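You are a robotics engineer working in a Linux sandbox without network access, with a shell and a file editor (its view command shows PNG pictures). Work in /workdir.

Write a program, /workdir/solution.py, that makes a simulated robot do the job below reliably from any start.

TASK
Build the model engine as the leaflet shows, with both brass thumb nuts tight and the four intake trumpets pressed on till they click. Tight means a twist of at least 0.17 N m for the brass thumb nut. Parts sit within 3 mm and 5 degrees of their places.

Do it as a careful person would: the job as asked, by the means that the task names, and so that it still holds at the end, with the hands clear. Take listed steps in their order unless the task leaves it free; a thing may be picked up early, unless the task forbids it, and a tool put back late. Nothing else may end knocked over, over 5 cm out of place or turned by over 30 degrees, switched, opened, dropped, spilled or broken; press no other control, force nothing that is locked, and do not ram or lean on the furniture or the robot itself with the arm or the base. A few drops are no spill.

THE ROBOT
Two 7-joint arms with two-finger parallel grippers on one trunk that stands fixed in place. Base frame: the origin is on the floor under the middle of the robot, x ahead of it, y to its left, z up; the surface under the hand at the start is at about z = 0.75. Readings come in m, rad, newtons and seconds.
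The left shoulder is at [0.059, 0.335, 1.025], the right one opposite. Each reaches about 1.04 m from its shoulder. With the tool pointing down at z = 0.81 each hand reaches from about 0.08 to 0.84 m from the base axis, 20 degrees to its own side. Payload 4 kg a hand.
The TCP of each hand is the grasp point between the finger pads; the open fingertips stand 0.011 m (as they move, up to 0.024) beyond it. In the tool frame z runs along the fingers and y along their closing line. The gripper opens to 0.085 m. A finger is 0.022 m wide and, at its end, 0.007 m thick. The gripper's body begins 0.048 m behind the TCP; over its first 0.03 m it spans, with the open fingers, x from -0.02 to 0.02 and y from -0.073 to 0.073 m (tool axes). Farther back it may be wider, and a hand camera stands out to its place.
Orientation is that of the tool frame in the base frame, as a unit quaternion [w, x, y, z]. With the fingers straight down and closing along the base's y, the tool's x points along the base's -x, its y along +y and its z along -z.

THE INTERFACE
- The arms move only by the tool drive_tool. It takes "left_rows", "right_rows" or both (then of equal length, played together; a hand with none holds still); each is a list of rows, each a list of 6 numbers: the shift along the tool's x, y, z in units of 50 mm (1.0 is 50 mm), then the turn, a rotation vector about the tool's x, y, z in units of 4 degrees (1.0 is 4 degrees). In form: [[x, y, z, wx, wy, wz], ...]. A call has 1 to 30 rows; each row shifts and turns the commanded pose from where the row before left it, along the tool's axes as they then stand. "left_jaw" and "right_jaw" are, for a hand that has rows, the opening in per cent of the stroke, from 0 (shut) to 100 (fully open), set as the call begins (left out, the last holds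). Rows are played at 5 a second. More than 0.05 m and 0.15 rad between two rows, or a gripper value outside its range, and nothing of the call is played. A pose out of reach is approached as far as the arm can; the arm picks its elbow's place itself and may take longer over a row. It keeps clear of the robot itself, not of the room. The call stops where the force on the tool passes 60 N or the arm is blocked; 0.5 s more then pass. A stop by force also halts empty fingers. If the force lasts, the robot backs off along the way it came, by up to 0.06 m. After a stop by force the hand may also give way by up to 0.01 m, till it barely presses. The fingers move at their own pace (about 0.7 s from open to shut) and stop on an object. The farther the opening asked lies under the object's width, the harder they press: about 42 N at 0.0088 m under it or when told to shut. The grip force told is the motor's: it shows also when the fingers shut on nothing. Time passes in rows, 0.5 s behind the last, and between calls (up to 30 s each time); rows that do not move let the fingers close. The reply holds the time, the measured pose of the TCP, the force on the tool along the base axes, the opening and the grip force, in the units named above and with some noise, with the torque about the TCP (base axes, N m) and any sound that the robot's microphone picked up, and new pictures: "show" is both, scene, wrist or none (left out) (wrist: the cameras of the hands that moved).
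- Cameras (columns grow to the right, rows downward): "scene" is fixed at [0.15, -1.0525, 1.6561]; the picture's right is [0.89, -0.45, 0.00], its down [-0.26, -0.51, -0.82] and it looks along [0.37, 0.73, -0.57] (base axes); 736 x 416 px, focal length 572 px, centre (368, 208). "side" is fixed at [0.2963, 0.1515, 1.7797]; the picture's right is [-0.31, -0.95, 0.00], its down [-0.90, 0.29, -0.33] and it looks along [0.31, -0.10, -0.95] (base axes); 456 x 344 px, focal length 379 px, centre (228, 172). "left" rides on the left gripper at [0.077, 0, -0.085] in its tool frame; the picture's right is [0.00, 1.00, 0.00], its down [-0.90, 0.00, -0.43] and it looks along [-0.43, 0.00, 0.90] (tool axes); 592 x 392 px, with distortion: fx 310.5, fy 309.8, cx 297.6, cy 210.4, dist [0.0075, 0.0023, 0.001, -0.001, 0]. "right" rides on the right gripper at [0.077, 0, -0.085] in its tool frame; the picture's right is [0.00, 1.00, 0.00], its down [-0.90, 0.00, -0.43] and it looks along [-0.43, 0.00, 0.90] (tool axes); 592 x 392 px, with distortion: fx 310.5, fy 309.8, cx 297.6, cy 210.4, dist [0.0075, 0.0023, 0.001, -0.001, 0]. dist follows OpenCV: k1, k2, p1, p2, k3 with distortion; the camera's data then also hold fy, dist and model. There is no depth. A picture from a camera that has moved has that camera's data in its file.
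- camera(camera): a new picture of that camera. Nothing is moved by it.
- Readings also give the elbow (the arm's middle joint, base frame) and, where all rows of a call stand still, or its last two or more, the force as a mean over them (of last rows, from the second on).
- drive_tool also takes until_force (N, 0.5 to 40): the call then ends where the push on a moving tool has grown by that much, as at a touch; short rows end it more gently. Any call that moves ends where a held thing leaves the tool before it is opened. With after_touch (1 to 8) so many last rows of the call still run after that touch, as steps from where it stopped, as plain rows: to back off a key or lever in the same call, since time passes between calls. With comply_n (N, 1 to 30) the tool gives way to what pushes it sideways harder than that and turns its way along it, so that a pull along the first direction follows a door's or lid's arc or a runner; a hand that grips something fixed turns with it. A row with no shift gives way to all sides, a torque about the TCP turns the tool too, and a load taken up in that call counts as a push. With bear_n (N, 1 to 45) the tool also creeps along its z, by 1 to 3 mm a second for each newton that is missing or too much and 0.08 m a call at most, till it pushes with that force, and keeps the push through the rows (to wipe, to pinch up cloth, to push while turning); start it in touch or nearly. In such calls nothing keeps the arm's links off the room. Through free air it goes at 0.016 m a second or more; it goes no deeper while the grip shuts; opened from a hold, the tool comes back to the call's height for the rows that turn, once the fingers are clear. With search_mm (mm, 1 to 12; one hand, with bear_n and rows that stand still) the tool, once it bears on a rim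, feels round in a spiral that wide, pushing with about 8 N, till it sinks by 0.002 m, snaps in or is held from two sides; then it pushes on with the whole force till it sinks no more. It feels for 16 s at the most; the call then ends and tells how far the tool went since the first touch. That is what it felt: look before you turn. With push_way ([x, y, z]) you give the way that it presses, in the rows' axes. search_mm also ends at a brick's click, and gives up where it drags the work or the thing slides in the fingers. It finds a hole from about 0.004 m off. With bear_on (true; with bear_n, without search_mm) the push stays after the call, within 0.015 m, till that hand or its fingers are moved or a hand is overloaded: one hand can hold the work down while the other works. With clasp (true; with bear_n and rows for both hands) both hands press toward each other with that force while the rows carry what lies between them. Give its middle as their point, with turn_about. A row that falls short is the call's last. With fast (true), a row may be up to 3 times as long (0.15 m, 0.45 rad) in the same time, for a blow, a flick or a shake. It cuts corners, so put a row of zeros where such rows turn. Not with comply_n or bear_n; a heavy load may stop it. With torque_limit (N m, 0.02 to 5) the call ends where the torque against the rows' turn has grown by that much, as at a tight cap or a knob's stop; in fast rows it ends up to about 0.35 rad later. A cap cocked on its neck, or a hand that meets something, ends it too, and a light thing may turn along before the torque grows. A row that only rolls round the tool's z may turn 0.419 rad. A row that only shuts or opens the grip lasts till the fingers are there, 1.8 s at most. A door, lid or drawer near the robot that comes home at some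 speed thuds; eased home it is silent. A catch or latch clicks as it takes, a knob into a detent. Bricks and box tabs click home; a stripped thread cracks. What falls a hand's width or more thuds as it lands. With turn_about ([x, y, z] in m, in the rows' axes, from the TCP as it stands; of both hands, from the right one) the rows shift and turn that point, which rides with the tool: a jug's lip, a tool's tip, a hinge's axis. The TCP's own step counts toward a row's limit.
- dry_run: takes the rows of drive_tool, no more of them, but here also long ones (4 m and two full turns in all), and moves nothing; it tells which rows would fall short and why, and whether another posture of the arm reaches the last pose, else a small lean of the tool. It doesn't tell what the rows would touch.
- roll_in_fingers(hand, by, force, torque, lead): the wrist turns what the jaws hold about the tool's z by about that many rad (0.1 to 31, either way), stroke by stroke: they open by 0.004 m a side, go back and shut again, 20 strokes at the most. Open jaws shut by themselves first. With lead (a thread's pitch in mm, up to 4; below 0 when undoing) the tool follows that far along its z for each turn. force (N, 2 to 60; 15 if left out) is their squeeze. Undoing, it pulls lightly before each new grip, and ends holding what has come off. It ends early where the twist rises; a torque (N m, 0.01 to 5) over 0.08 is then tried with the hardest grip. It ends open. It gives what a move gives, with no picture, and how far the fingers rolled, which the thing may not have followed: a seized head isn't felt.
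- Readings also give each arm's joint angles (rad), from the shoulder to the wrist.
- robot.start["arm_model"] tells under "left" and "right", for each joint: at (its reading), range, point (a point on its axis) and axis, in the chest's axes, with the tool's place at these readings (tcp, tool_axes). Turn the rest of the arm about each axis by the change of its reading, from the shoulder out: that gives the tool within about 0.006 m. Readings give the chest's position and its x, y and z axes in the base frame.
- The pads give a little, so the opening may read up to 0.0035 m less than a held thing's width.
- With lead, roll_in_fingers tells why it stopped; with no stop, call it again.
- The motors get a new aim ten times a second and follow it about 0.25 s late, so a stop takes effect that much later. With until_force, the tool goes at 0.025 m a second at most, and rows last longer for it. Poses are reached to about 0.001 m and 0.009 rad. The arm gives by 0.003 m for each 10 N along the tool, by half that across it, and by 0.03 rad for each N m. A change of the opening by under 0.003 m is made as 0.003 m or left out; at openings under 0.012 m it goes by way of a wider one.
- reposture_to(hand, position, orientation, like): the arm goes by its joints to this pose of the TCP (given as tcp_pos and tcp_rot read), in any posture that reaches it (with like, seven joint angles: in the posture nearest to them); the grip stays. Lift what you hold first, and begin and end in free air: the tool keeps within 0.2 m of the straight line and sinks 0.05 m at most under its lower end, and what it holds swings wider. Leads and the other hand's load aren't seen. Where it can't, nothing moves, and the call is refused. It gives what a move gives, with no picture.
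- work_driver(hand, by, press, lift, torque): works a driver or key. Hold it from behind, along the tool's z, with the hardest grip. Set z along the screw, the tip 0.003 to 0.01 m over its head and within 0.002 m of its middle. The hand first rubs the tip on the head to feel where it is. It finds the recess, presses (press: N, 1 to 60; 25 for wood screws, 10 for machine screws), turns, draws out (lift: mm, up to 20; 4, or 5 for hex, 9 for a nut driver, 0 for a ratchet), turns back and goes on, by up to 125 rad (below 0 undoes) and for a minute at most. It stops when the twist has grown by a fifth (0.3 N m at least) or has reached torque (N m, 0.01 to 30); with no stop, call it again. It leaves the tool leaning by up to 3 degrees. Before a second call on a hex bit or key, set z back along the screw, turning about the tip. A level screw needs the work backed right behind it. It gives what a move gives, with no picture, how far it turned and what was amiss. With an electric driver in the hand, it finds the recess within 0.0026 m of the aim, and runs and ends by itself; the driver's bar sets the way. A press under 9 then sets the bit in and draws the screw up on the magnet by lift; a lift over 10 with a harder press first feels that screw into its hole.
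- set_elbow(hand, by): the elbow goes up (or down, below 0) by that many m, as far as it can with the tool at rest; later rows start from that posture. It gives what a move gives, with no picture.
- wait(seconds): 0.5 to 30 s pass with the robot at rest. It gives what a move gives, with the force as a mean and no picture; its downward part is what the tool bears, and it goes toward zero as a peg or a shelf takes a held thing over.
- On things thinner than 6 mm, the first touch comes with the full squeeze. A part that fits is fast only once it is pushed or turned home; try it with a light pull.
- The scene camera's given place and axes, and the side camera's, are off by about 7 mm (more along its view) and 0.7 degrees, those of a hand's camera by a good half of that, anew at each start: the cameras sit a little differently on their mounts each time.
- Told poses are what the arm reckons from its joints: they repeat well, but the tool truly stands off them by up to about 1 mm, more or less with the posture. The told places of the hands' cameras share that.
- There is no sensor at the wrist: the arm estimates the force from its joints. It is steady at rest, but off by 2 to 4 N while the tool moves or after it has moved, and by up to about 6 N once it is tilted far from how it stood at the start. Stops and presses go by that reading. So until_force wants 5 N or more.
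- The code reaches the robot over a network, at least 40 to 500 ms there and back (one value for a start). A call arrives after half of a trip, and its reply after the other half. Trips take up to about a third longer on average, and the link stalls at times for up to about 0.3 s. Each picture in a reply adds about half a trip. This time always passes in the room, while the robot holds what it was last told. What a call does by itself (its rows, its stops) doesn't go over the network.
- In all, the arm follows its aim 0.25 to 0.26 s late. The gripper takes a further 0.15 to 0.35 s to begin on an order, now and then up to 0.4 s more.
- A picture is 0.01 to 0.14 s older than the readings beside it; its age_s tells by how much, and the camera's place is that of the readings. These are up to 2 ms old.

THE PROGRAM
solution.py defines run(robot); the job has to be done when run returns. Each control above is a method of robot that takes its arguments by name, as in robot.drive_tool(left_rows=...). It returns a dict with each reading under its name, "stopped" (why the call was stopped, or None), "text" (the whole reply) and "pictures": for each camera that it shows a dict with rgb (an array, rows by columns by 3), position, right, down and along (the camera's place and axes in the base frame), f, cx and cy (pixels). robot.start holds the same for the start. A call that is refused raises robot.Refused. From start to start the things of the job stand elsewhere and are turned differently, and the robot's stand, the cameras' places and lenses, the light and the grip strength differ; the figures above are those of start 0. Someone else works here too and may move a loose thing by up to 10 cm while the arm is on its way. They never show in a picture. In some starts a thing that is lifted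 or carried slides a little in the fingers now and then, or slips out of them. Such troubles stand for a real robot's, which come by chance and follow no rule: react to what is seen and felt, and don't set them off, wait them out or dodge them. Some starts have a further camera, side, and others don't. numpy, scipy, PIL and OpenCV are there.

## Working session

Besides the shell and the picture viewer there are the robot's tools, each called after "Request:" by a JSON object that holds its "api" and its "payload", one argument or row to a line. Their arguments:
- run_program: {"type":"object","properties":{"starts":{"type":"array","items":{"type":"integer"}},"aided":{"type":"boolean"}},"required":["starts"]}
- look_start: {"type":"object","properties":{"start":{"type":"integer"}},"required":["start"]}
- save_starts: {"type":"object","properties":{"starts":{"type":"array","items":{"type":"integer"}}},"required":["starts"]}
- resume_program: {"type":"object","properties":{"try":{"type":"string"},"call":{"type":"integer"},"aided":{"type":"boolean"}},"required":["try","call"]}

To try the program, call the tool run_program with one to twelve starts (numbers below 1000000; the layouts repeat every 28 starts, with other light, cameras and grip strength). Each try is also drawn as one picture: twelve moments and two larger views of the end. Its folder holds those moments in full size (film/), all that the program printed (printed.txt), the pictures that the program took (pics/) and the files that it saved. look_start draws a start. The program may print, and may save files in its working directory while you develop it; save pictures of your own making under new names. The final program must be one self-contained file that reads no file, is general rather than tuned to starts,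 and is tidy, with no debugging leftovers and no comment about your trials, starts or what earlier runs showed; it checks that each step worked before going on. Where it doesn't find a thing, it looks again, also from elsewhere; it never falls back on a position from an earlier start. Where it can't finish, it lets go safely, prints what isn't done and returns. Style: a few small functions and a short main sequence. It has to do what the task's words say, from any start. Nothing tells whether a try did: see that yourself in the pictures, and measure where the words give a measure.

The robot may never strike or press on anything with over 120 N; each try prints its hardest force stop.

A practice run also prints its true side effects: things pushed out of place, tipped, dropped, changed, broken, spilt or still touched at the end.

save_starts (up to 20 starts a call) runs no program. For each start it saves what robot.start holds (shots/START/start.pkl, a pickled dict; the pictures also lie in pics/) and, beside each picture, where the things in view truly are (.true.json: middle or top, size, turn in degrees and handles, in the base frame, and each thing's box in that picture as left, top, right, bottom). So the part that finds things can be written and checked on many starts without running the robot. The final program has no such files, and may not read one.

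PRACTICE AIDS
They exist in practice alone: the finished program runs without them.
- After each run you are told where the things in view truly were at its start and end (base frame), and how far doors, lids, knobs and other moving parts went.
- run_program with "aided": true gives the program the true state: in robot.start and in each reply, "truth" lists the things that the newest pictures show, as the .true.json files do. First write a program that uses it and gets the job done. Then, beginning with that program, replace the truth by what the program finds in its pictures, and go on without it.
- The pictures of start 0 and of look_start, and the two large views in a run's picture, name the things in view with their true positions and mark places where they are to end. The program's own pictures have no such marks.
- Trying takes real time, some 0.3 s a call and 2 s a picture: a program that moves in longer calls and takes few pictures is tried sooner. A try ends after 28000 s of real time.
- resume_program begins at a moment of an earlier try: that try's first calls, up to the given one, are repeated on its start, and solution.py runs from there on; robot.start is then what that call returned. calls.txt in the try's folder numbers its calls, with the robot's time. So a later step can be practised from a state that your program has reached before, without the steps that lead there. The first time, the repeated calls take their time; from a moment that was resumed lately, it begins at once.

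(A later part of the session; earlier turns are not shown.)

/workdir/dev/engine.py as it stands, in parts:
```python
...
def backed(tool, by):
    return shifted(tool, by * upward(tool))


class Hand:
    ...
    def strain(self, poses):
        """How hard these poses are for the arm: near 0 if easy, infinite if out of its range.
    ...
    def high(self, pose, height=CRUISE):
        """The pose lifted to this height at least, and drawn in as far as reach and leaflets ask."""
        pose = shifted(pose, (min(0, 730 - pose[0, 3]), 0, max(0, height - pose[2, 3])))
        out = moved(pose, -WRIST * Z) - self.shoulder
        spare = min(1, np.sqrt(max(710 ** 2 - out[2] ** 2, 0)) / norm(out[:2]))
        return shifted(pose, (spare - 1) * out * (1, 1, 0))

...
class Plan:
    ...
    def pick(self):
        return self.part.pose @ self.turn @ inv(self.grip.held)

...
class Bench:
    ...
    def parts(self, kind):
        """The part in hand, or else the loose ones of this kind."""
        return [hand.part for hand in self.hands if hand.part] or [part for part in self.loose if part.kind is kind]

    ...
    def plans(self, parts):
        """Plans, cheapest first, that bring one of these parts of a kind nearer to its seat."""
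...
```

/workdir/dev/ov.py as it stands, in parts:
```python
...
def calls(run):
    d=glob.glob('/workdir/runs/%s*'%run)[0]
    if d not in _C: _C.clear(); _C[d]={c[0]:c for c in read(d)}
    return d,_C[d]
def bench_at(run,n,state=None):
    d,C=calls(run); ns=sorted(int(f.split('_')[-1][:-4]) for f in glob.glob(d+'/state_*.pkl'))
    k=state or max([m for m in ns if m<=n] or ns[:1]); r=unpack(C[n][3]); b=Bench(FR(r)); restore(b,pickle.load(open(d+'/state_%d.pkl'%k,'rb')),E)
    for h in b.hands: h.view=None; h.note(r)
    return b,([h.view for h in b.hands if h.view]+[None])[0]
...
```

Request:
{"api": "run_program", "payload": {
  "starts": [143,146,126,127,129,136]
}}

```text
start 143: the program ran to its end; ended at 1685 s after 735 calls; force stops 0; side effects: eng rest was pushed out of place; picture: runs/041_start143/film.png
truly, at the start (base frame, m): engine crankcase middle [0.595, 0.07, 0.82], turned -90.0 degrees; crankshaft middle [0.742, -0.039, 0.773], turned -94.0 degrees; cylinder block middle [0.588, 0.31, 0.77], turned -85.0 degrees; cylinder liner middle [0.46, 0.23, 0.764], turned -41.0 degrees; cylinder liner middle [0.684, 0.294, 0.764], turned 137.0 degrees; cylinder liner middle [0.436, 0.157, 0.764], turned 114.0 degrees; cylinder liner middle [0.583, -0.076, 0.764], turned 180.0 degrees; cylinder head middle [0.563, -0.194, 0.767], turned -91.0 degrees; camshaft middle [0.508, 0.076, 0.757], turned 69.0 degrees; cam cover middle [0.76, 0.292, 0.762], turned -93.0 degrees; brass thumb nut middle [0.455, -0.09, 0.757], turned 167.0 degrees; brass thumb nut middle [0.636, -0.253, 0.757], turned 67.0 degrees; intake trumpet middle [0.635, -0.069, 0.771], turned -90.0 degrees; intake trumpet middle [0.424, 0.093, 0.76], turned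 139.0 degrees; intake trumpet middle [0.646, -0.16, 0.76], turned 48.0 degrees; intake trumpet middle [0.711, -0.167, 0.76], turned 13.0 degrees
truly, at the end (base frame, m): engine crankcase middle [0.595, 0.071, 0.82], turned -90.0 degrees; crankshaft middle [0.595, 0.072, 0.789], turned -90.0 degrees; cylinder block middle [0.595, 0.071, 0.814], turned -90.0 degrees; cylinder liner middle [0.595, 0.113, 0.82], turned -54.0 degrees; cylinder liner middle [0.595, 0.058, 0.82], turned 103.0 degrees; cylinder liner middle [0.595, 0.086, 0.82], turned 140.0 degrees; cylinder liner middle [0.595, 0.03, 0.82], turned -151.0 degrees; cylinder head middle [0.585, 0.071, 0.85], turned -90.0 degrees; camshaft middle [0.595, 0.072, 0.864], turned 90.0 degrees; cam cover middle [0.595, 0.072, 0.866], turned -90.0 degrees; brass thumb nut middle [0.605, 0.139, 0.885], turned 163.0 degrees; brass thumb nut middle [0.585, 0.003, 0.885], turned 70.0 degrees; intake trumpet middle [0.566, 0.113, 0.875], turned -57.0 degrees; intake trumpet middle [0.566, 0.085, 0.875], turned 150.0 degrees; intake trumpet middle [0.566, 0.029, 0.875], turned 44.0 degrees; intake trumpet middle [0.566, 0.057, 0.875], turned -134.0 degrees

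start 146: the program ran to its end; ended at 1155 s after 426 calls; force stops 0; side effects: none; picture: runs/041_start146/film.png
truly, at the start (base frame, m): engine crankcase middle [0.595, 0.02, 0.82], turned -90.0 degrees; crankshaft middle [0.725, -0.001, 0.775], turned -93.0 degrees; cylinder block middle [0.469, 0.157, 0.77], turned 0.0 degrees; cylinder liner middle [0.456, 0.217, 0.764], turned 99.0 degrees; cylinder liner middle [0.741, 0.122, 0.764], turned -47.0 degrees; cylinder liner middle [0.694, 0.157, 0.764], turned 92.0 degrees; cylinder liner middle [0.466, 0.076, 0.764], turned -120.0 degrees; cylinder head middle [0.569, -0.181, 0.767], turned -95.0 degrees; camshaft middle [0.391, -0.04, 0.757], turned -65.0 degrees; cam cover middle [0.657, 0.268, 0.762], turned -99.0 degrees; brass thumb nut middle [0.684, -0.133, 0.757], turned -102.0 degrees; brass thumb nut middle [0.406, -0.105, 0.757], turned 113.0 degrees; intake trumpet middle [0.725, -0.235, 0.76], turned -95.0 degrees; intake trumpet middle [0.824, -0.25, 0.76], turned 133.0 degrees; intake trumpet middle [0.48, -0.024, 0.76], turned -60.0 degrees; intake trumpet middle [0.714, -0.288, 0.76], turned 100.0 degrees
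truly, at the end (base frame, m): engine crankcase middle [0.595, 0.02, 0.82], turned -90.0 degrees; crankshaft middle [0.595, 0.02, 0.789], turned -90.0 degrees; cylinder block middle [0.594, 0.02, 0.814], turned 90.0 degrees; cylinder liner middle [0.594, 0.063, 0.82], turned 75.0 degrees; cylinder liner middle [0.594, -0.022, 0.82], turned -138.0 degrees; cylinder liner middle [0.594, 0.006, 0.82], turned 73.0 degrees; cylinder liner middle [0.594, 0.034, 0.82], turned -119.0 degrees; cylinder head middle [0.584, 0.02, 0.85], turned -90.0 degrees; camshaft middle [0.594, 0.02, 0.864], turned -90.0 degrees; cam cover middle [0.594, 0.02, 0.866], turned -90.0 degrees; brass thumb nut middle [0.585, -0.048, 0.885], turned -108.0 degrees; brass thumb nut middle [0.605, 0.088, 0.885], turned 110.0 degrees; intake trumpet middle [0.565, 0.034, 0.875], turned 153.0 degrees; intake trumpet middle [0.565, -0.022, 0.875], turned -149.0 degrees; intake trumpet middle [0.565, 0.062, 0.875], turned -32.0 degrees; intake trumpet middle [0.565, 0.006, 0.875], turned -29.0 degrees

start 126: the program ran to its end; ended at 1073 s after 427 calls; force stops 0; side effects: none; picture: runs/041_start126/film.png
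truly, at the start (base frame, m): engine crankcase middle [0.595, 0.02, 0.82], turned -90.0 degrees; crankshaft middle [0.735, 0.037, 0.775], turned -89.0 degrees; cylinder block middle [0.415, 0.093, 0.77], turned 81.0 degrees; cylinder liner middle [0.777, 0.28, 0.764], turned 148.0 degrees; cylinder liner middle [0.619, -0.124, 0.764], turned -21.0 degrees; cylinder liner middle [0.623, 0.323, 0.764], turned 68.0 degrees; cylinder liner middle [0.575, 0.185, 0.764], turned 18.0 degrees; cylinder head middle [0.464, -0.192, 0.767], turned 148.0 degrees; camshaft middle [0.576, 0.273, 0.757], turned -81.0 degrees; cam cover middle [0.694, 0.24, 0.762], turned -94.0 degrees; brass thumb nut middle [0.835, -0.25, 0.757], turned 48.0 degrees; brass thumb nut middle [0.485, 0.055, 0.757], turned -38.0 degrees; intake trumpet middle [0.502, -0.048, 0.76], turned 37.0 degrees; intake trumpet middle [0.697, -0.175, 0.76], turned -116.0 degrees; intake trumpet middle [0.495, -0.29, 0.76], turned -102.0 degrees; intake trumpet middle [0.607, -0.29, 0.76], turned -9.0 degrees
truly, at the end (base frame, m): engine crankcase middle [0.595, 0.02, 0.82], turned -90.0 degrees; crankshaft middle [0.595, 0.02, 0.789], turned -90.0 degrees; cylinder block middle [0.595, 0.021, 0.814], turned 90.0 degrees; cylinder liner middle [0.595, -0.022, 0.82], turned 106.0 degrees; cylinder liner middle [0.595, 0.034, 0.82], turned -12.0 degrees; cylinder liner middle [0.595, 0.063, 0.82], turned 5.0 degrees; cylinder head middle [0.584, 0.021, 0.85], turned -90.0 degrees; camshaft middle [0.595, 0.021, 0.864], turned -90.0 degrees; cam cover middle [0.594, 0.021, 0.866], turned -90.0 degrees; brass thumb nut middle [0.584, -0.048, 0.885], turned 126.0 degrees; brass thumb nut middle [0.605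, 0.088, 0.885], turned 20.0 degrees; intake trumpet middle [0.566, -0.021, 0.875], turned 42.0 degrees; intake trumpet middle [0.566, 0.035, 0.875], turned -16.0 degrees; intake trumpet middle [0.566, 0.063, 0.875], turned -31.0 degrees; intake trumpet middle [0.566, 0.007, 0.875], turned 30.0 degrees; racing seat middle [0.52, 0.48, 0.766], turned -90.0 degrees

start 127: the program ran to its end; ended at 1431 s after 483 calls; force stops 0; side effects: none; picture: runs/041_start127/film.png
truly, at the start (base frame, m): engine crankcase middle [0.492, 0.024, 0.82], turned 1.0 degrees; crankshaft middle [0.702, -0.015, 0.775], turned -101.0 degrees; cylinder block middle [0.42, 0.245, 0.77], turned 44.0 degrees; cylinder liner middle [0.818, 0.303, 0.764], turned -115.0 degrees; cylinder liner middle [0.541, 0.188, 0.764], turned -100.0 degrees; cylinder liner middle [0.547, -0.079, 0.764], turned -164.0 degrees; cylinder liner middle [0.658, 0.126, 0.764], turned 5.0 degrees; cylinder head middle [0.631, -0.201, 0.767], turned -37.0 degrees; camshaft middle [0.651, 0.204, 0.757], turned 74.0 degrees; cam cover middle [0.72, 0.23, 0.762], turned -90.0 degrees; brass thumb nut middle [0.757, -0.235, 0.757], turned 146.0 degrees; brass thumb nut middle [0.412, -0.069, 0.757], turned 29.0 degrees; intake trumpet middle [0.579, 0.127, 0.76], turned -100.0 degrees; intake trumpet middle [0.506, -0.154, 0.76], turned 99.0 degrees; intake trumpet middle [0.415, -0.214, 0.76], turned 100.0 degrees; intake trumpet middle [0.449, -0.318, 0.76], turned 48.0 degrees
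truly, at the end (base frame, m): engine crankcase middle [0.492, 0.024, 0.82], turned 0.0 degrees; crankshaft middle [0.492, 0.024, 0.789], turned 0.0 degrees; cylinder block middle [0.491, 0.024, 0.814], turned 0.0 degrees; cylinder liner middle [0.534, 0.024, 0.82], turned -102.0 degrees; cylinder liner middle [0.45, 0.024, 0.82], turned -168.0 degrees; cylinder liner middle [0.477, 0.024, 0.82], turned -105.0 degrees; cylinder liner middle [0.505, 0.024, 0.82], turned -77.0 degrees; cylinder head middle [0.491, 0.014, 0.85], turned 0.0 degrees; camshaft middle [0.491, 0.024, 0.864], turned 0.0 degrees; cam cover middle [0.492, 0.024, 0.866], turned -180.0 degrees; brass thumb nut middle [0.56, 0.014, 0.885], turned 152.0 degrees; brass thumb nut middle [0.424, 0.034, 0.885], turned 9.0 degrees; intake trumpet middle [0.478, -0.005, 0.875], turned -73.0 degrees; intake trumpet middle [0.506, -0.154, 0.76], turned 99.0 degrees; intake trumpet middle [0.45, -0.005, 0.875], turned -149.0 degrees; intake trumpet middle [0.506, -0.005, 0.875], turned 60.0 degrees

start 129: the program ran to its end; ended at 1367 s after 466 calls; force stops 0; side effects: none; picture: runs/041_start129/film.png
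truly, at the start (base frame, m): engine crankcase middle [0.656, 0.037, 0.82], turned -85.0 degrees; crankshaft middle [0.787, 0.02, 0.775], turned -90.0 degrees; cylinder block middle [0.529, 0.255, 0.77], turned -106.0 degrees; cylinder liner middle [0.735, 0.25, 0.764], turned 129.0 degrees; cylinder liner middle [0.555, 0.065, 0.764], turned -105.0 degrees; cylinder liner middle [0.504, 0.128, 0.764], turned 78.0 degrees; cylinder liner middle [0.678, 0.229, 0.764], turned 11.0 degrees; cylinder head middle [0.554, -0.179, 0.767], turned -76.0 degrees; camshaft middle [0.736, 0.071, 0.763], turned 90.0 degrees; cam cover middle [0.814, 0.319, 0.762], turned -175.0 degrees; brass thumb nut middle [0.649, -0.286, 0.757], turned -104.0 degrees; brass thumb nut middle [0.774, -0.178, 0.757], turned 62.0 degrees; intake trumpet middle [0.744, -0.298, 0.76], turned 46.0 degrees; intake trumpet middle [0.775, -0.109, 0.76], turned 78.0 degrees; intake trumpet middle [0.521, -0.022, 0.76], turned 114.0 degrees; intake trumpet middle [0.678, -0.221, 0.76], turned 72.0 degrees
truly, at the end (base frame, m): engine crankcase middle [0.655, 0.037, 0.82], turned -85.0 degrees; crankshaft middle [0.655, 0.036, 0.789], turned -85.0 degrees; cylinder block middle [0.655, 0.037, 0.814], turned -85.0 degrees; cylinder liner middle [0.659, -0.005, 0.82], turned 114.0 degrees; cylinder liner middle [0.656, 0.023, 0.82], turned -100.0 degrees; cylinder liner middle [0.651, 0.079, 0.82], turned 78.0 degrees; cylinder liner middle [0.654, 0.051, 0.82], turned -11.0 degrees; cylinder head middle [0.645, 0.036, 0.85], turned -85.0 degrees; camshaft middle [0.655, 0.036, 0.864], turned 95.0 degrees; cam cover middle [0.655, 0.036, 0.866], turned 95.0 degrees; brass thumb nut middle [0.659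, 0.105, 0.885], turned -74.0 degrees; brass thumb nut middle [0.651, -0.032, 0.885], turned 82.0 degrees; intake trumpet middle [0.627, 0.02, 0.875], turned 157.0 degrees; intake trumpet middle [0.63, -0.008, 0.875], turned -145.0 degrees; intake trumpet middle [0.622, 0.076, 0.875], turned 141.0 degrees; intake trumpet middle [0.625, 0.048, 0.875], turned 156.0 degrees

start 136: the program ran to its end; ended at 1543 s after 583 calls; force stops 0; side effects: none; picture: runs/041_start136/film.png
truly, at the start (base frame, m): engine crankcase middle [0.595, 0.051, 0.82], turned -90.0 degrees; crankshaft middle [0.76, 0.08, 0.775], turned -87.0 degrees; cylinder block middle [0.604, 0.268, 0.77], turned 75.0 degrees; cylinder liner middle [0.441, 0.228, 0.764], turned -148.0 degrees; cylinder liner middle [0.491, 0.299, 0.764], turned -139.0 degrees; cylinder liner middle [0.445, 0.411, 0.764], turned 175.0 degrees; cylinder liner middle [0.471, 0.058, 0.764], turned 34.0 degrees; cylinder head middle [0.566, -0.153, 0.767], turned -88.0 degrees; camshaft middle [0.66, -0.202, 0.757], turned -126.0 degrees; cam cover middle [0.712, 0.32, 0.762], turned -112.0 degrees; brass thumb nut middle [0.724, -0.098, 0.757], turned -177.0 degrees; brass thumb nut middle [0.749, -0.046, 0.757], turned 143.0 degrees; intake trumpet middle [0.466, -0.042, 0.76], turned 94.0 degrees; intake trumpet middle [0.401, -0.175, 0.76], turned -111.0 degrees; intake trumpet middle [0.65, -0.098, 0.76], turned -101.0 degrees; intake trumpet middle [0.494, -0.092, 0.76], turned 72.0 degrees
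truly, at the end (base frame, m): engine crankcase middle [0.595, 0.051, 0.82], turned -90.0 degrees; crankshaft middle [0.595, 0.051, 0.789], turned -90.0 degrees; cylinder block middle [0.595, 0.052, 0.814], turned 90.0 degrees; cylinder liner middle [0.595, 0.065, 0.82], turned -165.0 degrees; cylinder liner middle [0.595, 0.037, 0.82], turned -163.0 degrees; cylinder liner middle [0.595, 0.093, 0.82], turned 136.0 degrees; cylinder liner middle [0.595, 0.01, 0.82], turned 38.0 degrees; cylinder head middle [0.585, 0.052, 0.85], turned -90.0 degrees; camshaft middle [0.595, 0.052, 0.864], turned -90.0 degrees; cam cover middle [0.595, 0.052, 0.866], turned -90.0 degrees; brass thumb nut middle [0.605, 0.119, 0.885], turned -129.0 degrees; brass thumb nut middle [0.585, -0.016, 0.885], turned 24.0 degrees; intake trumpet middle [0.567, 0.094, 0.875], turned 136.0 degrees; intake trumpet middle [0.566, 0.066, 0.875], turned -16.0 degrees; intake trumpet middle [0.566, 0.01, 0.875], turned -1.0 degrees; intake trumpet middle [0.566, 0.038, 0.875], turned 45.0 degrees
```

```bash
cd /workdir; for s in 143 146 126 127 129 136; do echo "== $s"; grep "PRINT\|!!\|NOT SEATED\|LOCATE\|TOOK BACK" runs/041_start$s/log.txt | cut -c1-230; done
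```

```text
== 143
   8   14 LOCATE 25s engine [596.0 70.3 -89.9] {'cover': 1, 'block': 1, ' head': 1, 'shaft': 2, 'b nut': 2, 'umpet': 4, 'liner': 4}
  29   81   NOT SEATED 2.4 crankshaft 34/20/27 [7.3 1.4 6.7 -0.1 6.2 -1.1] 0.49
  34   89   TOOK BACK
  75  145   NOT SEATED 3.5 crankshaft 21/15/2 [2.3 2.2 12.1 -0.0 4.9 -0.5] 0.53
  82  154   TOOK BACK
  95  173   NOT SEATED 3.0 crankshaft 23/18/14 [2.9 1.2 10.5 -0.1 8.0 -1.2] 0.54
 100  180   TOOK BACK
 155  251   NOT SEATED 3.2 crankshaft 31/27/25 [3.3 1.4 11.3 -0.0 6.8 -1.0] 0.57
 161  260   TOOK BACK
 192  308   NOT SEATED 3.3 crankshaft 33/22/26 [3.6 1.2 11.7 -0.1 8.7 -1.2] 0.62
 197  317   TOOK BACK
 210  342    !! take the crankshaft slipped out of the fingers [] [12.9]
 210  342 PRINT Trouble: the crankshaft slipped out of the fingers
 219  359 LOCATE 39s engine [596.2 70.8 -90.1] {'cover': 1, 'block': 1, ' head': 1, 'shaft': 2, 'b nut': 2, 'umpet': 4, 'liner': 4}
 275  460    !! feed the crankshaft does not go into its seat [] [12.9]
 275  460 PRINT Trouble: the crankshaft does not go into its seat
 292  490 LOCATE 34s engine [596.3 71.4 -90.1] {'block': 1, 'cover': 1, ' head': 1, 'b nut': 2, 'shaft': 1, 'umpet': 4, 'liner': 4}
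 318  569 PRINT Trouble: the crankshaft met something on its way down
 335  602 LOCATE 64s engine [596.3 71.5 -90.1] {'cover': 1, 'block': 1, ' head': 1, 'shaft': 2, ' rest': 1, 'b nut': 2, 'umpet': 4, 'liner': 4}
 337  640   NOT SEATED inf crankshaft 5/5/8 [18.7 2.6 15.9 0.0 -8.4 -0.7] 0.18
 543 1000   NOT SEATED 1.6 thumb nut 72/72/72 [-0.4 -0.4 5.5 0.1 -0.8 0.0] 0.73
 568 1223   NOT SEATED 2.0 thumb nut 71/71/72 [-0.1 -0.3 6.9 0.1 -0.4 -0.0] 0.72
 735 1685 PRINT The engine is built.
== 146
   8   15 LOCATE 27s engine [595.3 20.7 -90.0] {'block': 1, 'cover': 1, ' head': 1, 'shaft': 2, ' rest': 1, 'b nut': 2, 'umpet': 4, 'liner': 4}
 200  360   NOT SEATED 1.6 thumb nut 72/72/72 [0.0 0.2 5.6 -0.1 -0.2 -0.0] 0.72
 229  590   NOT SEATED 1.8 thumb nut 66/67/67 [0.0 0.4 6.4 -0.1 0.0 -0.0] 0.67
 326  947 PRINT Trouble: the intake trumpet slipped out of the fingers
 335  967 LOCATE 39s engine [594.8 20.7 -90.1] {' rest': 1, 'umpet': 2}
 426 1155 PRINT The engine is built.
== 126
   8   14 LOCATE 26s engine [594.6 19.8 -90.0] {'block': 1, 'cover': 1, ' head': 1, 'shaft': 2, ' rest': 1, 'b nut': 2, 'umpet': 4, 'liner': 4}
 193  344   NOT SEATED 1.8 thumb nut 72/72/72 [0.1 0.0 6.2 0.0 0.0 0.0] 0.72
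 231  587   NOT SEATED 2.2 thumb nut 67/65/65 [0.0 0.4 7.6 -0.1 -0.2 -0.0] 0.67
 312  900   NOT SEATED 1.1 intake trumpet 68/66/55 [0.0 -0.0 3.8 -0.1 -0.1 -0.0] 0.68
 427 1073 PRINT The engine is built.
== 127
   8   14 LOCATE 26s engine [491.8 24.2 0.5] {'block': 1, 'cover': 1, ' head': 1, 'shaft': 2, ' rest': 1, 'b nut': 2, 'umpet': 4, 'liner': 4}
 175  347   NOT SEATED 1.8 thumb nut 63/63/65 [0.3 -0.0 6.1 -0.0 0.2 0.0] 0.63
 199  569   NOT SEATED 2.3 thumb nut 75/75/75 [0.4 0.0 7.9 -0.1 0.0 0.0] 0.76
 291  900    !! take the intake trumpet slipped out of the fingers [] [6.6]
 291  900 PRINT Trouble: the intake trumpet slipped out of the fingers
 300  916 LOCATE 38s engine [491.2 24.3 0.3] {' rest': 1, 'umpet': 2}
 344 1009    !! choose the intake trumpet is out of reach [] [0.9]
 344 1009 PRINT Trouble: the intake trumpet is out of reach
 352 1027 LOCATE 37s engine [491.4 24.3 0.2] {' rest': 1, 'umpet': 1}
 356 1061    !! choose the intake trumpet is out of reach [] [31.9]
 356 1061 PRINT Trouble: the intake trumpet is out of reach
 372 1094 LOCATE 72s engine [491.3 24.1 0.2] {' rest': 1, 'umpet': 1}
 376 1127    !! choose the intake trumpet is out of reach [] [0.0]
 376 1127 PRINT Trouble: the intake trumpet is out of reach
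 392 1158 LOCATE 73s engine [491.3 24.1 0.2] {' rest': 1, 'umpet': 1}
 396 1191    !! choose the intake trumpet is out of reach [] [0.0]
 396 1191 PRINT Trouble: the intake trumpet is out of reach
 420 1236 LOCATE 109s engine [491.4 24.0 0.2] {' rest': 1, 'umpet': 1}
 424 1269    !! choose the intake trumpet is out of reach [] [0.0]
 424 1269 PRINT Trouble: the intake trumpet is out of reach
 448 1314 LOCATE 109s engine [491.3 24.0 0.2] {' rest': 1, 'umpet': 1}
 452 1347    !! choose the intake trumpet is out of reach [] [0.0]
 452 1347 PRINT Trouble: the intake trumpet is out of reach
 476 1393 LOCATE 106s engine [491.4 24.0 0.2] {' rest': 1, 'umpet': 1}
 480 1426    !! choose the intake trumpet is out of reach [] [0.0]
 480 1426 PRINT Trouble: the intake trumpet is out of reach
 483 1431 PRINT Not done: intake trumpet
== 129
   8   18 LOCATE 26s engine [655.9 37.7 -84.6] {'block': 1, 'cover': 1, ' head': 1, 'shaft': 2, ' rest': 1, 'b nut': 2, 'liner': 4, 'umpet': 4}
 203  460   NOT SEATED 1.5 thumb nut 72/71/71 [-0.2 -0.1 5.4 0.0 -0.5 -0.0] 0.72
 237  712   NOT SEATED 1.7 thumb nut 69/69/71 [0.1 0.3 6.0 -0.1 -0.0 0.0] 0.70
 466 1366 PRINT The engine is built.
== 136
   8   14 LOCATE 27s engine [595.1 51.5 -90.3] {'block': 1, 'cover': 1, ' head': 1, 'shaft': 2, ' rest': 1, 'umpet': 4, 'b nut': 2, 'liner': 4}
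 183  351   NOT SEATED 1.9 thumb nut 74/74/74 [-0.0 -0.5 6.5 0.1 -0.0 -0.0] 0.75
 199  566 PRINT Trouble: the thumb nut slipped out of the fingers
 208  584 LOCATE 29s engine [595.0 51.9 -90.4] {' rest': 1, 'umpet': 4, 'b nut': 1}
 271  685    !! feed the thumb nut does not go into its seat [] [2.9]
 271  685 PRINT Trouble: the thumb nut does not go into its seat
 282  702 PRINT Trouble: the thumb nut slipped out of the fingers
 298  728 LOCATE 61s engine [595.2 51.8 -90.4] {' rest': 1, 'umpet': 4, 'b nut': 1}
 314  785   NOT SEATED 1.9 thumb nut 70/70/69 [-0.1 -0.3 6.8 0.1 -0.5 -0.0] 0.70
 333 1004    !! lower the intake trumpet slipped out of the fingers [] [3.8]
 333 1004 PRINT Trouble: the intake trumpet slipped out of the fingers
 342 1023 LOCATE 34s engine [594.8 51.6 -90.4] {' rest': 1, 'umpet': 4}
 476 1315 PRINT Trouble: the intake trumpet slipped out of the fingers
 485 1332 LOCATE 36s engine [594.8 51.6 -90.4] {' rest': 1, 'umpet': 2}
 487 1370   NOT SEATED inf intake trumpet 13/14/27 [-0.2 0.2 16.7 -0.0 -0.5 -0.0] 0.27
 583 1543 PRINT The engine is built.
```

```bash
cd /workdir; sed -n 1,60p runs/041_start143/log.txt | cut -c1-200; echo; awk '$1>=280 && $1<=360' runs/041_start127/log.txt | cut -c1-220
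```

```text
   8   14 LOCATE 25s engine [596.0 70.3 -89.9] {'cover': 1, 'block': 1, ' head': 1, 'shaft': 2, 'b nut': 2, 'umpet': 4, 'liner': 4}
  10   48 PLAN crankshaft r cost 8 from [743.4 -38.3 22.6] tilt 20 -> seat tilt 0 w24 0.6s J56 [25.5 78.1]
  11   52   spot 26/26/24/24/2/2/1/1 m 1 [-0.1 -0.1 -0.1 0.0 0.0 -0.0]
  14   58   took w 23.6
  15   61   held 11/30/26/33/15/24/32/30 [-0.2 -0.0 -0.1 -0.0 -0.1 0.1] w 23.6
  15   61   eng 50 [0.4 0.2 -0.0 -0.1]
  16   66   lower left 1.2 [-0.2 0.9 65.0] F [0.6 -0.5 2.8] 
  17   68   held 14/28/31/37/13/28/31/30 [-0.0 -0.0 -0.2 -0.0 0.7 0.1] w 23.6
  17   68   eng 57 [-0.0 -0.2 -0.1 -0.0]
  19   70   lower left 3.1 [0.9 2.0 52.7] F [1.3 -1.1 4.6] 
  22   73   held 14/26/26/14/8/15/42/6 [1.8 -0.1 -3.4 0.1 10.0 0.2] w 23.6
  22   73   eng 56 [-0.1 0.1 -0.1 -0.0]
  27   78   lower left 2.0 [0.8 1.2 51.7] F [0.8 -0.9 2.0] 
  29   81   eng 63 [0.1 -0.1 -0.3 0.1]
  29   81   NOT SEATED 2.4 crankshaft 34/20/27 [7.3 1.4 6.7 -0.1 6.2 -1.1] 0.49
  34   89   TOOK BACK
  35   89 PLAN crankshaft r cost 23 held -> stage0 [380.0 -80.0] tilt 9 w24 2.7s J56 [14.0 78.5]
  36   95   held 12/34/23/17/1/24/40/4 [0.8 -0.1 -0.7 -0.1 -0.4 -0.2] w 23.9
  38   98   lower left 3.2 [149.2 -215.7 15.0] F [-2.4 1.0 -1.4] STOP
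  41  101 PLAN crankshaft r cost 7 from [380.0 -80.0 13.5] tilt 2 -> seat tilt 0 w24 0.4s J56 [26.0 47.8]
  42  104   spot 5/5/4/4/0/0/0/0 m 17 [-1.6 -2.7 0.2 0.1 0.0 2.0]
  46  111   took w 23.9
  47  115   held 9/35/20/16/23/26/35/9 [1.6 0.0 -3.4 0.0 2.3 0.3] w 23.9
  47  115   eng 50 [-1.6 -0.1 0.1 -0.1]
  49  120   lower left 1.4 [-0.6 1.3 65.2] F [-0.7 1.4 -0.3] 
  50  122   held 16/26/29/39/54/28/36/54 [0.2 -0.0 -0.3 -0.0 0.2 -0.0] w 23.9
  50  122   eng 55 [-0.3 0.2 -0.0 -0.1]
  55  126   lower left 7.7 [-0.9 1.9 61.2] F [-1.1 -2.1 8.1] 
  57  128   lower left 7.2 [-0.5 0.8 60.6] F [-1.8 -3.4 9.8] 
  60  131   held 16/24/31/40/56/26/38/53 [0.0 0.0 -0.1 -0.0 0.3 0.0] w 23.9
  60  131   eng 55 [0.2 -0.2 0.0 0.0]
  65  135   lower left 7.2 [-0.2 1.4 60.6] F [-1.4 -2.2 6.0] 
  67  137   lower left 6.8 [0.3 0.8 60.2] F [-1.6 -2.5 7.2] 
  70  140   held 16/30/29/41/56/23/40/56 [-0.0 0.0 -0.3 -0.0 0.9 -0.0] w 23.6
  70  140   eng 55 [-0.1 0.1 0.2 0.0]
  72  142   lower left 1.6 [2.2 1.4 55.0] F [-0.1 -2.6 1.7] 
  75  145   eng 61 [1.7 -0.0 -0.1 0.0]
  75  145   NOT SEATED 3.5 crankshaft 21/15/2 [2.3 2.2 12.1 -0.0 4.9 -0.5] 0.53
  82  154   TOOK BACK
  83  154 PLAN crankshaft r cost 8 held -> seat tilt 5 w24 0.0s J56 [13.4 78.4]
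  84  157   held 15/29/22/32/24/27/37/16 [1.4 -0.1 -2.1 0.0 1.1 0.1] w 23.6
  84  157   eng 38 [-0.5 -0.0 0.1 0.0]
  86  163   lower left -0.9 [0.7 0.8 62.8] F [1.3 -0.5 -3.9] 
  87  164   held 19/29/34/41/43/28/40/36 [0.2 0.0 -0.3 -0.0 0.2 -0.0] w 23.6
  87  164   eng 52 [0.6 0.1 -0.2 -0.0]
  92  169   lower left 2.4 [0.3 1.9 56.1] F [-1.3 -1.9 0.9] 
  95  173   eng 64 [-0.1 0.1 -0.1 0.0]
  95  173   NOT SEATED 3.0 crankshaft 23/18/14 [2.9 1.2 10.5 -0.1 8.0 -1.2] 0.54
 100  180   TOOK BACK
 101  180 PLAN crankshaft r cost 23 held -> stage0 [380.0 -80.0] tilt 15 w24 2.7s J56 [14.9 85.9]
 102  187   held 19/34/33/33/23/33/29/19 [0.9 0.2 -1.6 -0.3 -0.3 -0.3] w 23.9
 104  190   lower left 5.7 [149.7 -215.9 17.4] F [-0.2 -0.5 0.0] STOP
 107  192 PLAN crankshaft r cost 7 from [380.0 -80.0 13.5] tilt 2 -> seat tilt 0 w24 0.4s J56 [29.6 51.3]
 108  196   spot 12/12/12/12/2/2/2/2 m 10 [1.0 -1.3 0.0 0.0 0.0 0.4]
 113  203   took w 23.6
 114  207   held 13/58/20/23/10/16/30/11 [0.8 -0.1 -3.6 -0.0 2.5 -0.4] w 23.6
 114  207   eng 46 [-0.4 -0.0 0.0 0.1]
 116  213   lower left 1.3 [-0.1 0.5 65.2] F [0.0 -2.5 1.1] 
 117  214   held 17/27/32/39/49/31/37/37 [0.1 -0.0 -0.2 -0.0 0.2 -0.1] w 23.6
 117  214   eng 54 [0.4 -0.0 0.0 -0.0]

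 281  880   pressed True
 281  880   eng 62 [0.1 -0.1 -0.1 0.0]
 281  880   SEATED 0.1 intake trumpet 52/50/48 [-0.0 -0.1 0.1 -0.1 0.3 -0.0] 0.52
 282  880    dry:  row 4, 7 (row 4: joint 6 at its end (1 is at the shoulder); short by 0.005 m and 0.105 rad; another posture o
 283  880    dry:  row 4, 7 (row 4: joint 6 at its end (1 is at the shoulder); short by 0.005 m and 0.105 rad; another posture o
 284  880    dry:  row 4, 7 (row 4: joint 6 at its end (1 is at the shoulder); short by 0.005 m and 0.105 rad; another posture o
 285  880 PLAN intake trumpet r cost 51 from [432.9 -303.1 9.0] tilt 45 -> stage0 [400.0 -200.0] tilt 42 w14 2.6s J56 [45.7 85.1]
 287  894   spot 61/61/44/44/8/8/9/9 m 6 [0.0 -0.9 0.7 0.6 0.0 -0.0]
 291  900    TEXT: stopped in row 3 (right hand): the held thing left the tool; the commanded pose is now the measured one | 
 291  900    !! take the intake trumpet slipped out of the fingers [] [6.6]
 291  900 PRINT Trouble: the intake trumpet slipped out of the fingers
 300  916 LOCATE 38s engine [491.2 24.3 0.3] {' rest': 1, 'umpet': 2}
 302  950    dry:  row 4, 7 (row 4: joint 6 at its end (1 is at the shoulder); short by 0.004 m and 0.14 rad; another posture of
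 303  950    dry:  row 4, 7 (row 4: joint 6 at its end (1 is at the shoulder); short by 0.004 m and 0.14 rad; another posture of
 304  950 PLAN intake trumpet r cost 35 from [432.3 -284.7 9.0] tilt 45 -> stage0 [400.0 -200.0] tilt 42 w14 2.7s J56 [51.6 90.5]
 305  954   spot 40/40/58/58/11/11/17/17 m 15 [0.0 -0.3 0.7 -0.1 0.0 0.0]
 309  960   took w 14.1
 310  965   held 4/14/10/27/26/31/24/23 [-0.0 0.1 0.0 -0.0 -0.2 0.0] w 14.1
 312  967   lower left 1.4 [-92.8 -224.1 -0.5] F [-1.1 1.2 2.3] 
 316  971 PLAN intake trumpet r cost 3 from [400.0 -200.0 0.0] tilt 0 -> seat tilt 0 w22 0.3s J56 [54.2 82.3]
 317  975   spot 23/23/20/20/13/13/1/1 m 0 [-1.0 -0.1 -0.0 0.0 0.0 0.8]
 321  981   took w 21.6
 322  985   held 18/60/24/41/26/22/43/24 [-0.1 0.0 0.1 -0.0 -0.3 -0.0] w 21.6
 322  985   eng 65 [-0.5 -0.6 0.1 -0.2]
 323  987   lower left -0.3 [14.0 -28.4 131.4] F [1.6 0.5 0.0] 
 324  988   held 13/39/26/32/30/11/32/21 [-0.0 -0.0 0.1 -0.0 0.1 -0.0] w 21.6
 324  988   eng 64 [0.2 -0.0 -0.1 0.1]
 329  994   lower left 2.7 [13.3 -28.5 105.4] F [-0.3 -1.0 6.3] 
 332  998   eng 62 [0.1 0.3 0.1 0.1]
 332  998   SEATED 0.1 intake trumpet 53/53/35 [0.1 -0.0 0.5 -0.3 0.4 -0.0] 0.54
 334 1002   lower left 9.1  F [-1.0 1.1 -0.2] STOP
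 338 1006    TEXT: None | heard: snap
 341 1009   pressed True
 341 1009   eng 62 [0.3 0.1 0.1 -0.1]
 341 1009   SEATED 0.1 intake trumpet 48/46/21 [0.0 0.0 0.1 -0.0 0.3 -0.0] 0.48
 342 1009    dry:  row 4, 7 (row 4: joint 6 at its end (1 is at the shoulder); short by 0.004 m and 0.07 rad; another posture of
 343 1009    dry:  row 4, 7 (row 4: joint 6 at its end (1 is at the shoulder); short by 0.004 m and 0.07 rad; another posture of
 344 1009    dry:  row 4, 7 (row 4: joint 6 at its end (1 is at the shoulder); short by 0.004 m and 0.07 rad; another posture of
 344 1009    !! choose the intake trumpet is out of reach [] [0.9]
 344 1009 PRINT Trouble: the intake trumpet is out of reach
 352 1027 LOCATE 37s engine [491.4 24.3 0.2] {' rest': 1, 'umpet': 1}
 354 1061    dry:  row 4 (row 4: joint 6 at its end (1 is at the shoulder); short by 0.004 m and 0.14 rad; another posture of th
 355 1061    dry:  row 4 (row 4: joint 6 at its end (1 is at the shoulder); short by 0.004 m and 0.14 rad; another posture of th
 356 1061    dry:  row 4 (row 4: joint 6 at its end (1 is at the shoulder); short by 0.004 m and 0.14 rad; another posture of th
 356 1061    !! choose the intake trumpet is out of reach [] [31.9]
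 356 1061 PRINT Trouble: the intake trumpet is out of reach
```

View /workdir/runs/041_start143/film.png

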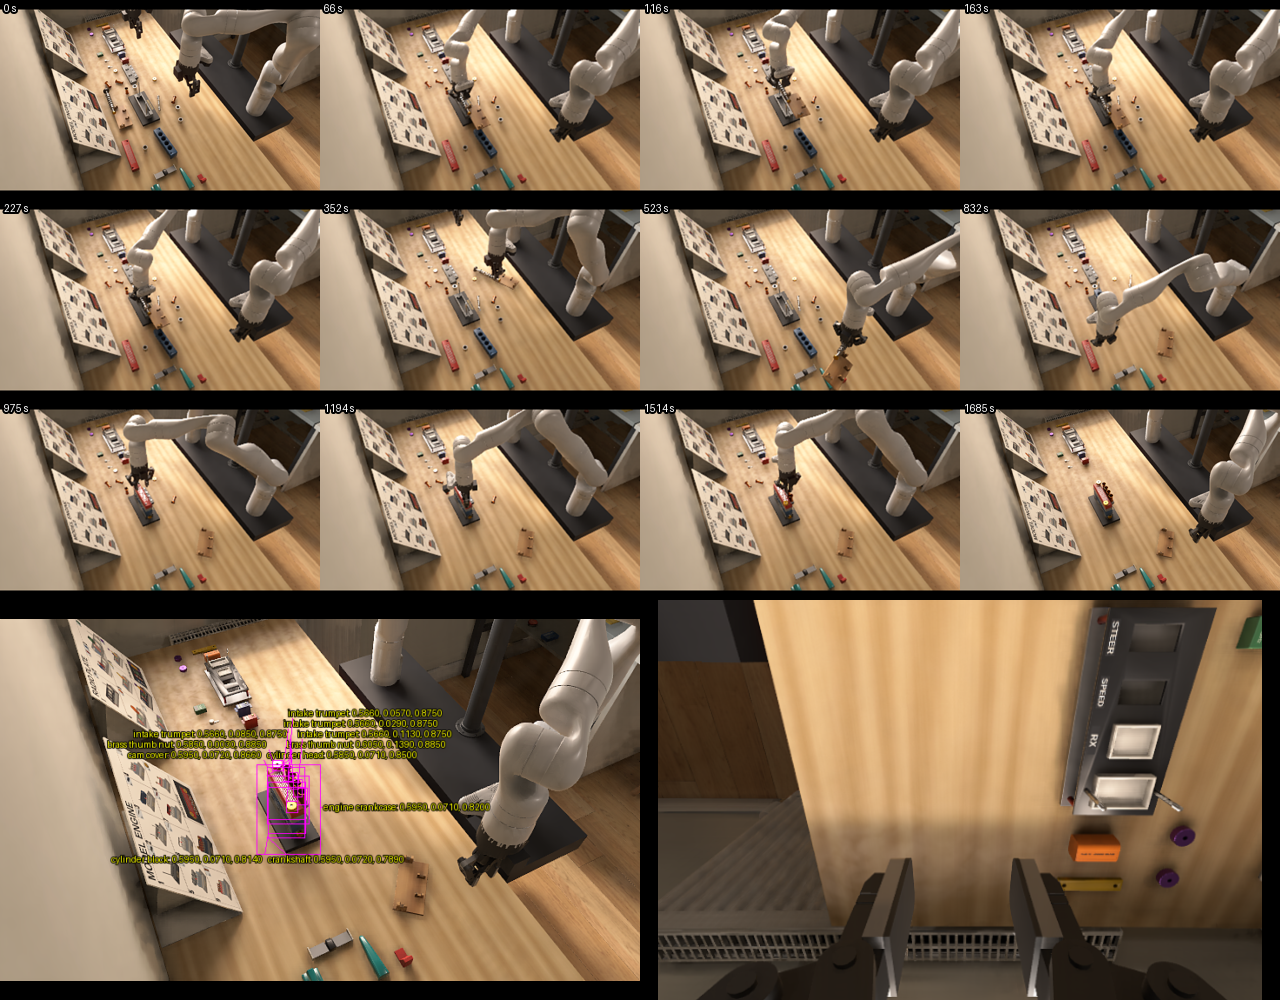

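View /workdir/runs/041_start127/film.png

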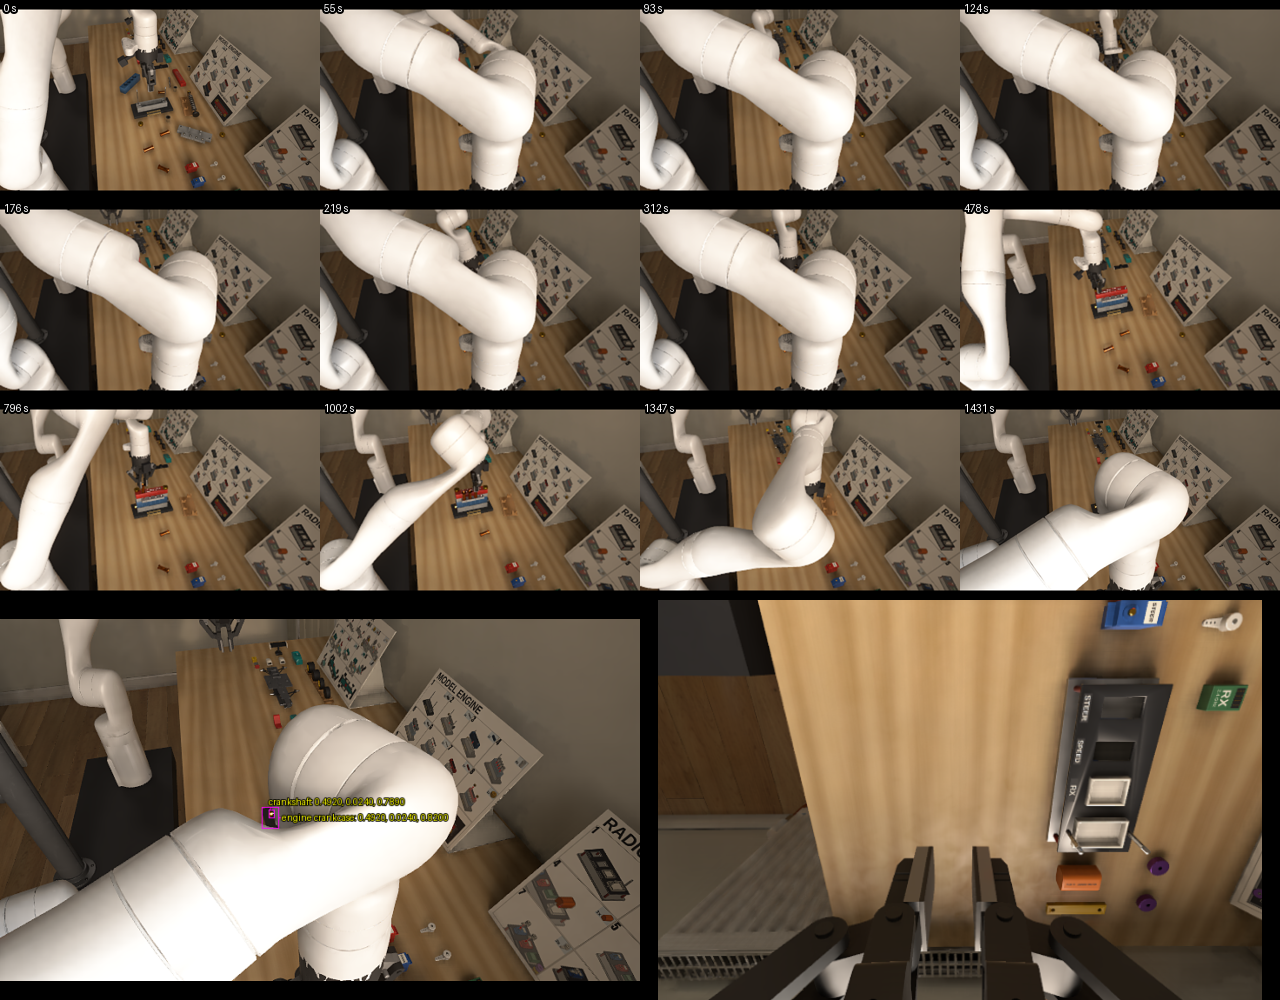

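```bash
cd /workdir/dev; cat ov.py | head -60; cat > t_r1.py <<'EOF'
from ov import *
d,C=calls('041_start127')
for n in (0,8,100,200,260,281,291,300,309,321,341,352):
    r=C[n][3]
    print(n,'R',np.degrees(r['right_joint angles']).round(),np.round(r['right_elbow'],2),np.round(r['right_tcp_pos'],2),'L',np.degrees(r['left_joint angles']).round())
print(C[342][3]['text']); print(C[354][3]['text'])
b,_=bench_at('041_start127',352,352)
for p in b.plans(b.parts(TRUMPET))[:8]:
    h=p.hand; print('%.0f'%p.cost,h.name,p.pick[:3,3].round(),'z',p.pick[:3,2].round(2),'strain',h.strain(np.array([p.pick,backed(p.pick,55),h.high(p.pick),p.place,h.high(p.place)])).round(1),p.lie and 'stage')
EOF
python t_r1.py
```

```text
"""offline: bench and view at a recorded call"""
from tv import *
from rec import *
class FR:
    def __init__(s,start): s.start=start
_C={}
def calls(run):
    d=glob.glob('/workdir/runs/%s*'%run)[0]
    if d not in _C: _C.clear(); _C[d]={c[0]:c for c in read(d)}
    return d,_C[d]
def bench_at(run,n,state=None):
    d,C=calls(run); ns=sorted(int(f.split('_')[-1][:-4]) for f in glob.glob(d+'/state_*.pkl'))
    k=state or max([m for m in ns if m<=n] or ns[:1]); r=unpack(C[n][3]); b=Bench(FR(r)); restore(b,pickle.load(open(d+'/state_%d.pkl'%k,'rb')),E)
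    for h in b.hands: h.view=None; h.note(r)
    return b,([h.view for h in b.hands if h.view]+[None])[0]
def truth(run,n,name): return [t for t in calls(run)[1][n][3].get('truth',[]) if name in t['name']]
def sweep_at(run,n):
    """bench (state at LOCATE call n) and the views of the sweep that ended there"""
    d,C=calls(run); b,_=bench_at(run,n,n); V=[]
    for k in [k for k in sorted(C) if 0<k<=n and len(C[k][3].get('pictures',{}))==2][-6:]:
        r=unpack(C[k][3])
        for h in b.hands: h.note(r); V.append(h.view)
    T={}
    for k in sorted(C):
        if k<=n:
            for t in C[k][3].get('truth',[]) if k>n-12 else []: T[t['name'],tuple(np.round(t['centre'],2))]=t
    return b,V,list(T.values())
0 R [  7.  23. -34.  83.  13.  78. 139.] [ 0.22 -0.32  1.41] [ 0.45 -0.11  1.04] L [-37.  42. -70.  82.  39.  83. 147.]
8 R [ 11.  39. -28.  69.  18.  76. 143.] [ 0.32 -0.29  1.36] [ 0.56 -0.1   0.98] L [-37.  44. -65.  80.  40.  81. 152.]
100 R [-35.  12.  -5.  95.   1.  73. 120.] [ 0.13 -0.39  1.44] [ 0.39 -0.53  1.03] L [ 10.  45. -59.  86.  60.  73.  85.]
200 R [34. 45. -1. 54.  0. 81. 17.] [ 0.31 -0.17  1.32] [0.56 0.01 0.97] L [-80.  29. -75.  94.  28.  79.  92.]
260 R [ -9.  38. -43. 119.  42.  39.  28.] [ 0.31 -0.38  1.36] [ 0.4  -0.2   0.81] L [-80.  29. -74.  94.  28.  79.  92.]
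281 R [  7.  50. -69.  74.  46.  85. 109.] [ 0.37 -0.3   1.3 ] [ 0.48 -0.    0.97] L [-80.  29. -74.  94.  28.  79.  92.]
291 R [-43.  75. -67.  76.  27.  91. 117.] [ 0.35 -0.61  1.14] [ 0.46 -0.32  0.83] L [-80.  29. -74.  94.  28.  79.  92.]
300 R [ -5.  54. -74.  68.  52.  91. 122.] [ 0.4  -0.37  1.28] [ 0.56 -0.1   0.98] L [-39.  49. -74.  79.  47.  85. 147.]
309 R [-54.  74. -71.  90.  27.  75. 101.] [ 0.29 -0.66  1.14] [ 0.45 -0.31  0.83] L [-77.  24. -66.  94.  23.  76.  98.]
321 R [-12.  30. -44. 116.  30.  45.  40.] [ 0.26 -0.38  1.39] [ 0.4  -0.2   0.86] L [-77.  24. -66.  94.  23.  76.  98.]
341 R [  8.  50. -63.  68.  43.  85. 116.] [ 0.37 -0.29  1.3 ] [ 0.51 -0.    0.97] L [-77.  24. -66.  94.  23.  76.  98.]
352 R [ -4.  52. -69.  68.  48.  88. 124.] [ 0.39 -0.36  1.29] [ 0.56 -0.1   0.98] L [-37.  46. -69.  79.  43.  83. 150.]
right hand would fall short: row 4, 7 (row 4: joint 6 at its end (1 is at the shoulder); short by 0.004 m and 0.07 rad; another posture of the arm reaches the last pose)
right hand would fall short: row 4 (row 4: joint 6 at its end (1 is at the shoulder); short by 0.004 m and 0.14 rad; another posture of the arm reaches the last pose)
29 right [ 512. -153.  778.] z [-0.57 -0.08 -0.82] strain [4.  5.1 inf 3.1 3.1] stage
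32 right [ 512. -153.  778.] z [-0.57 -0.08 -0.82] strain [4.  5.1 inf 3.3 3.4] stage
38 right [ 512. -153.  778.] z [-0.57 -0.08 -0.82] strain [ 4.   5.1  inf 10.5  inf] stage
```

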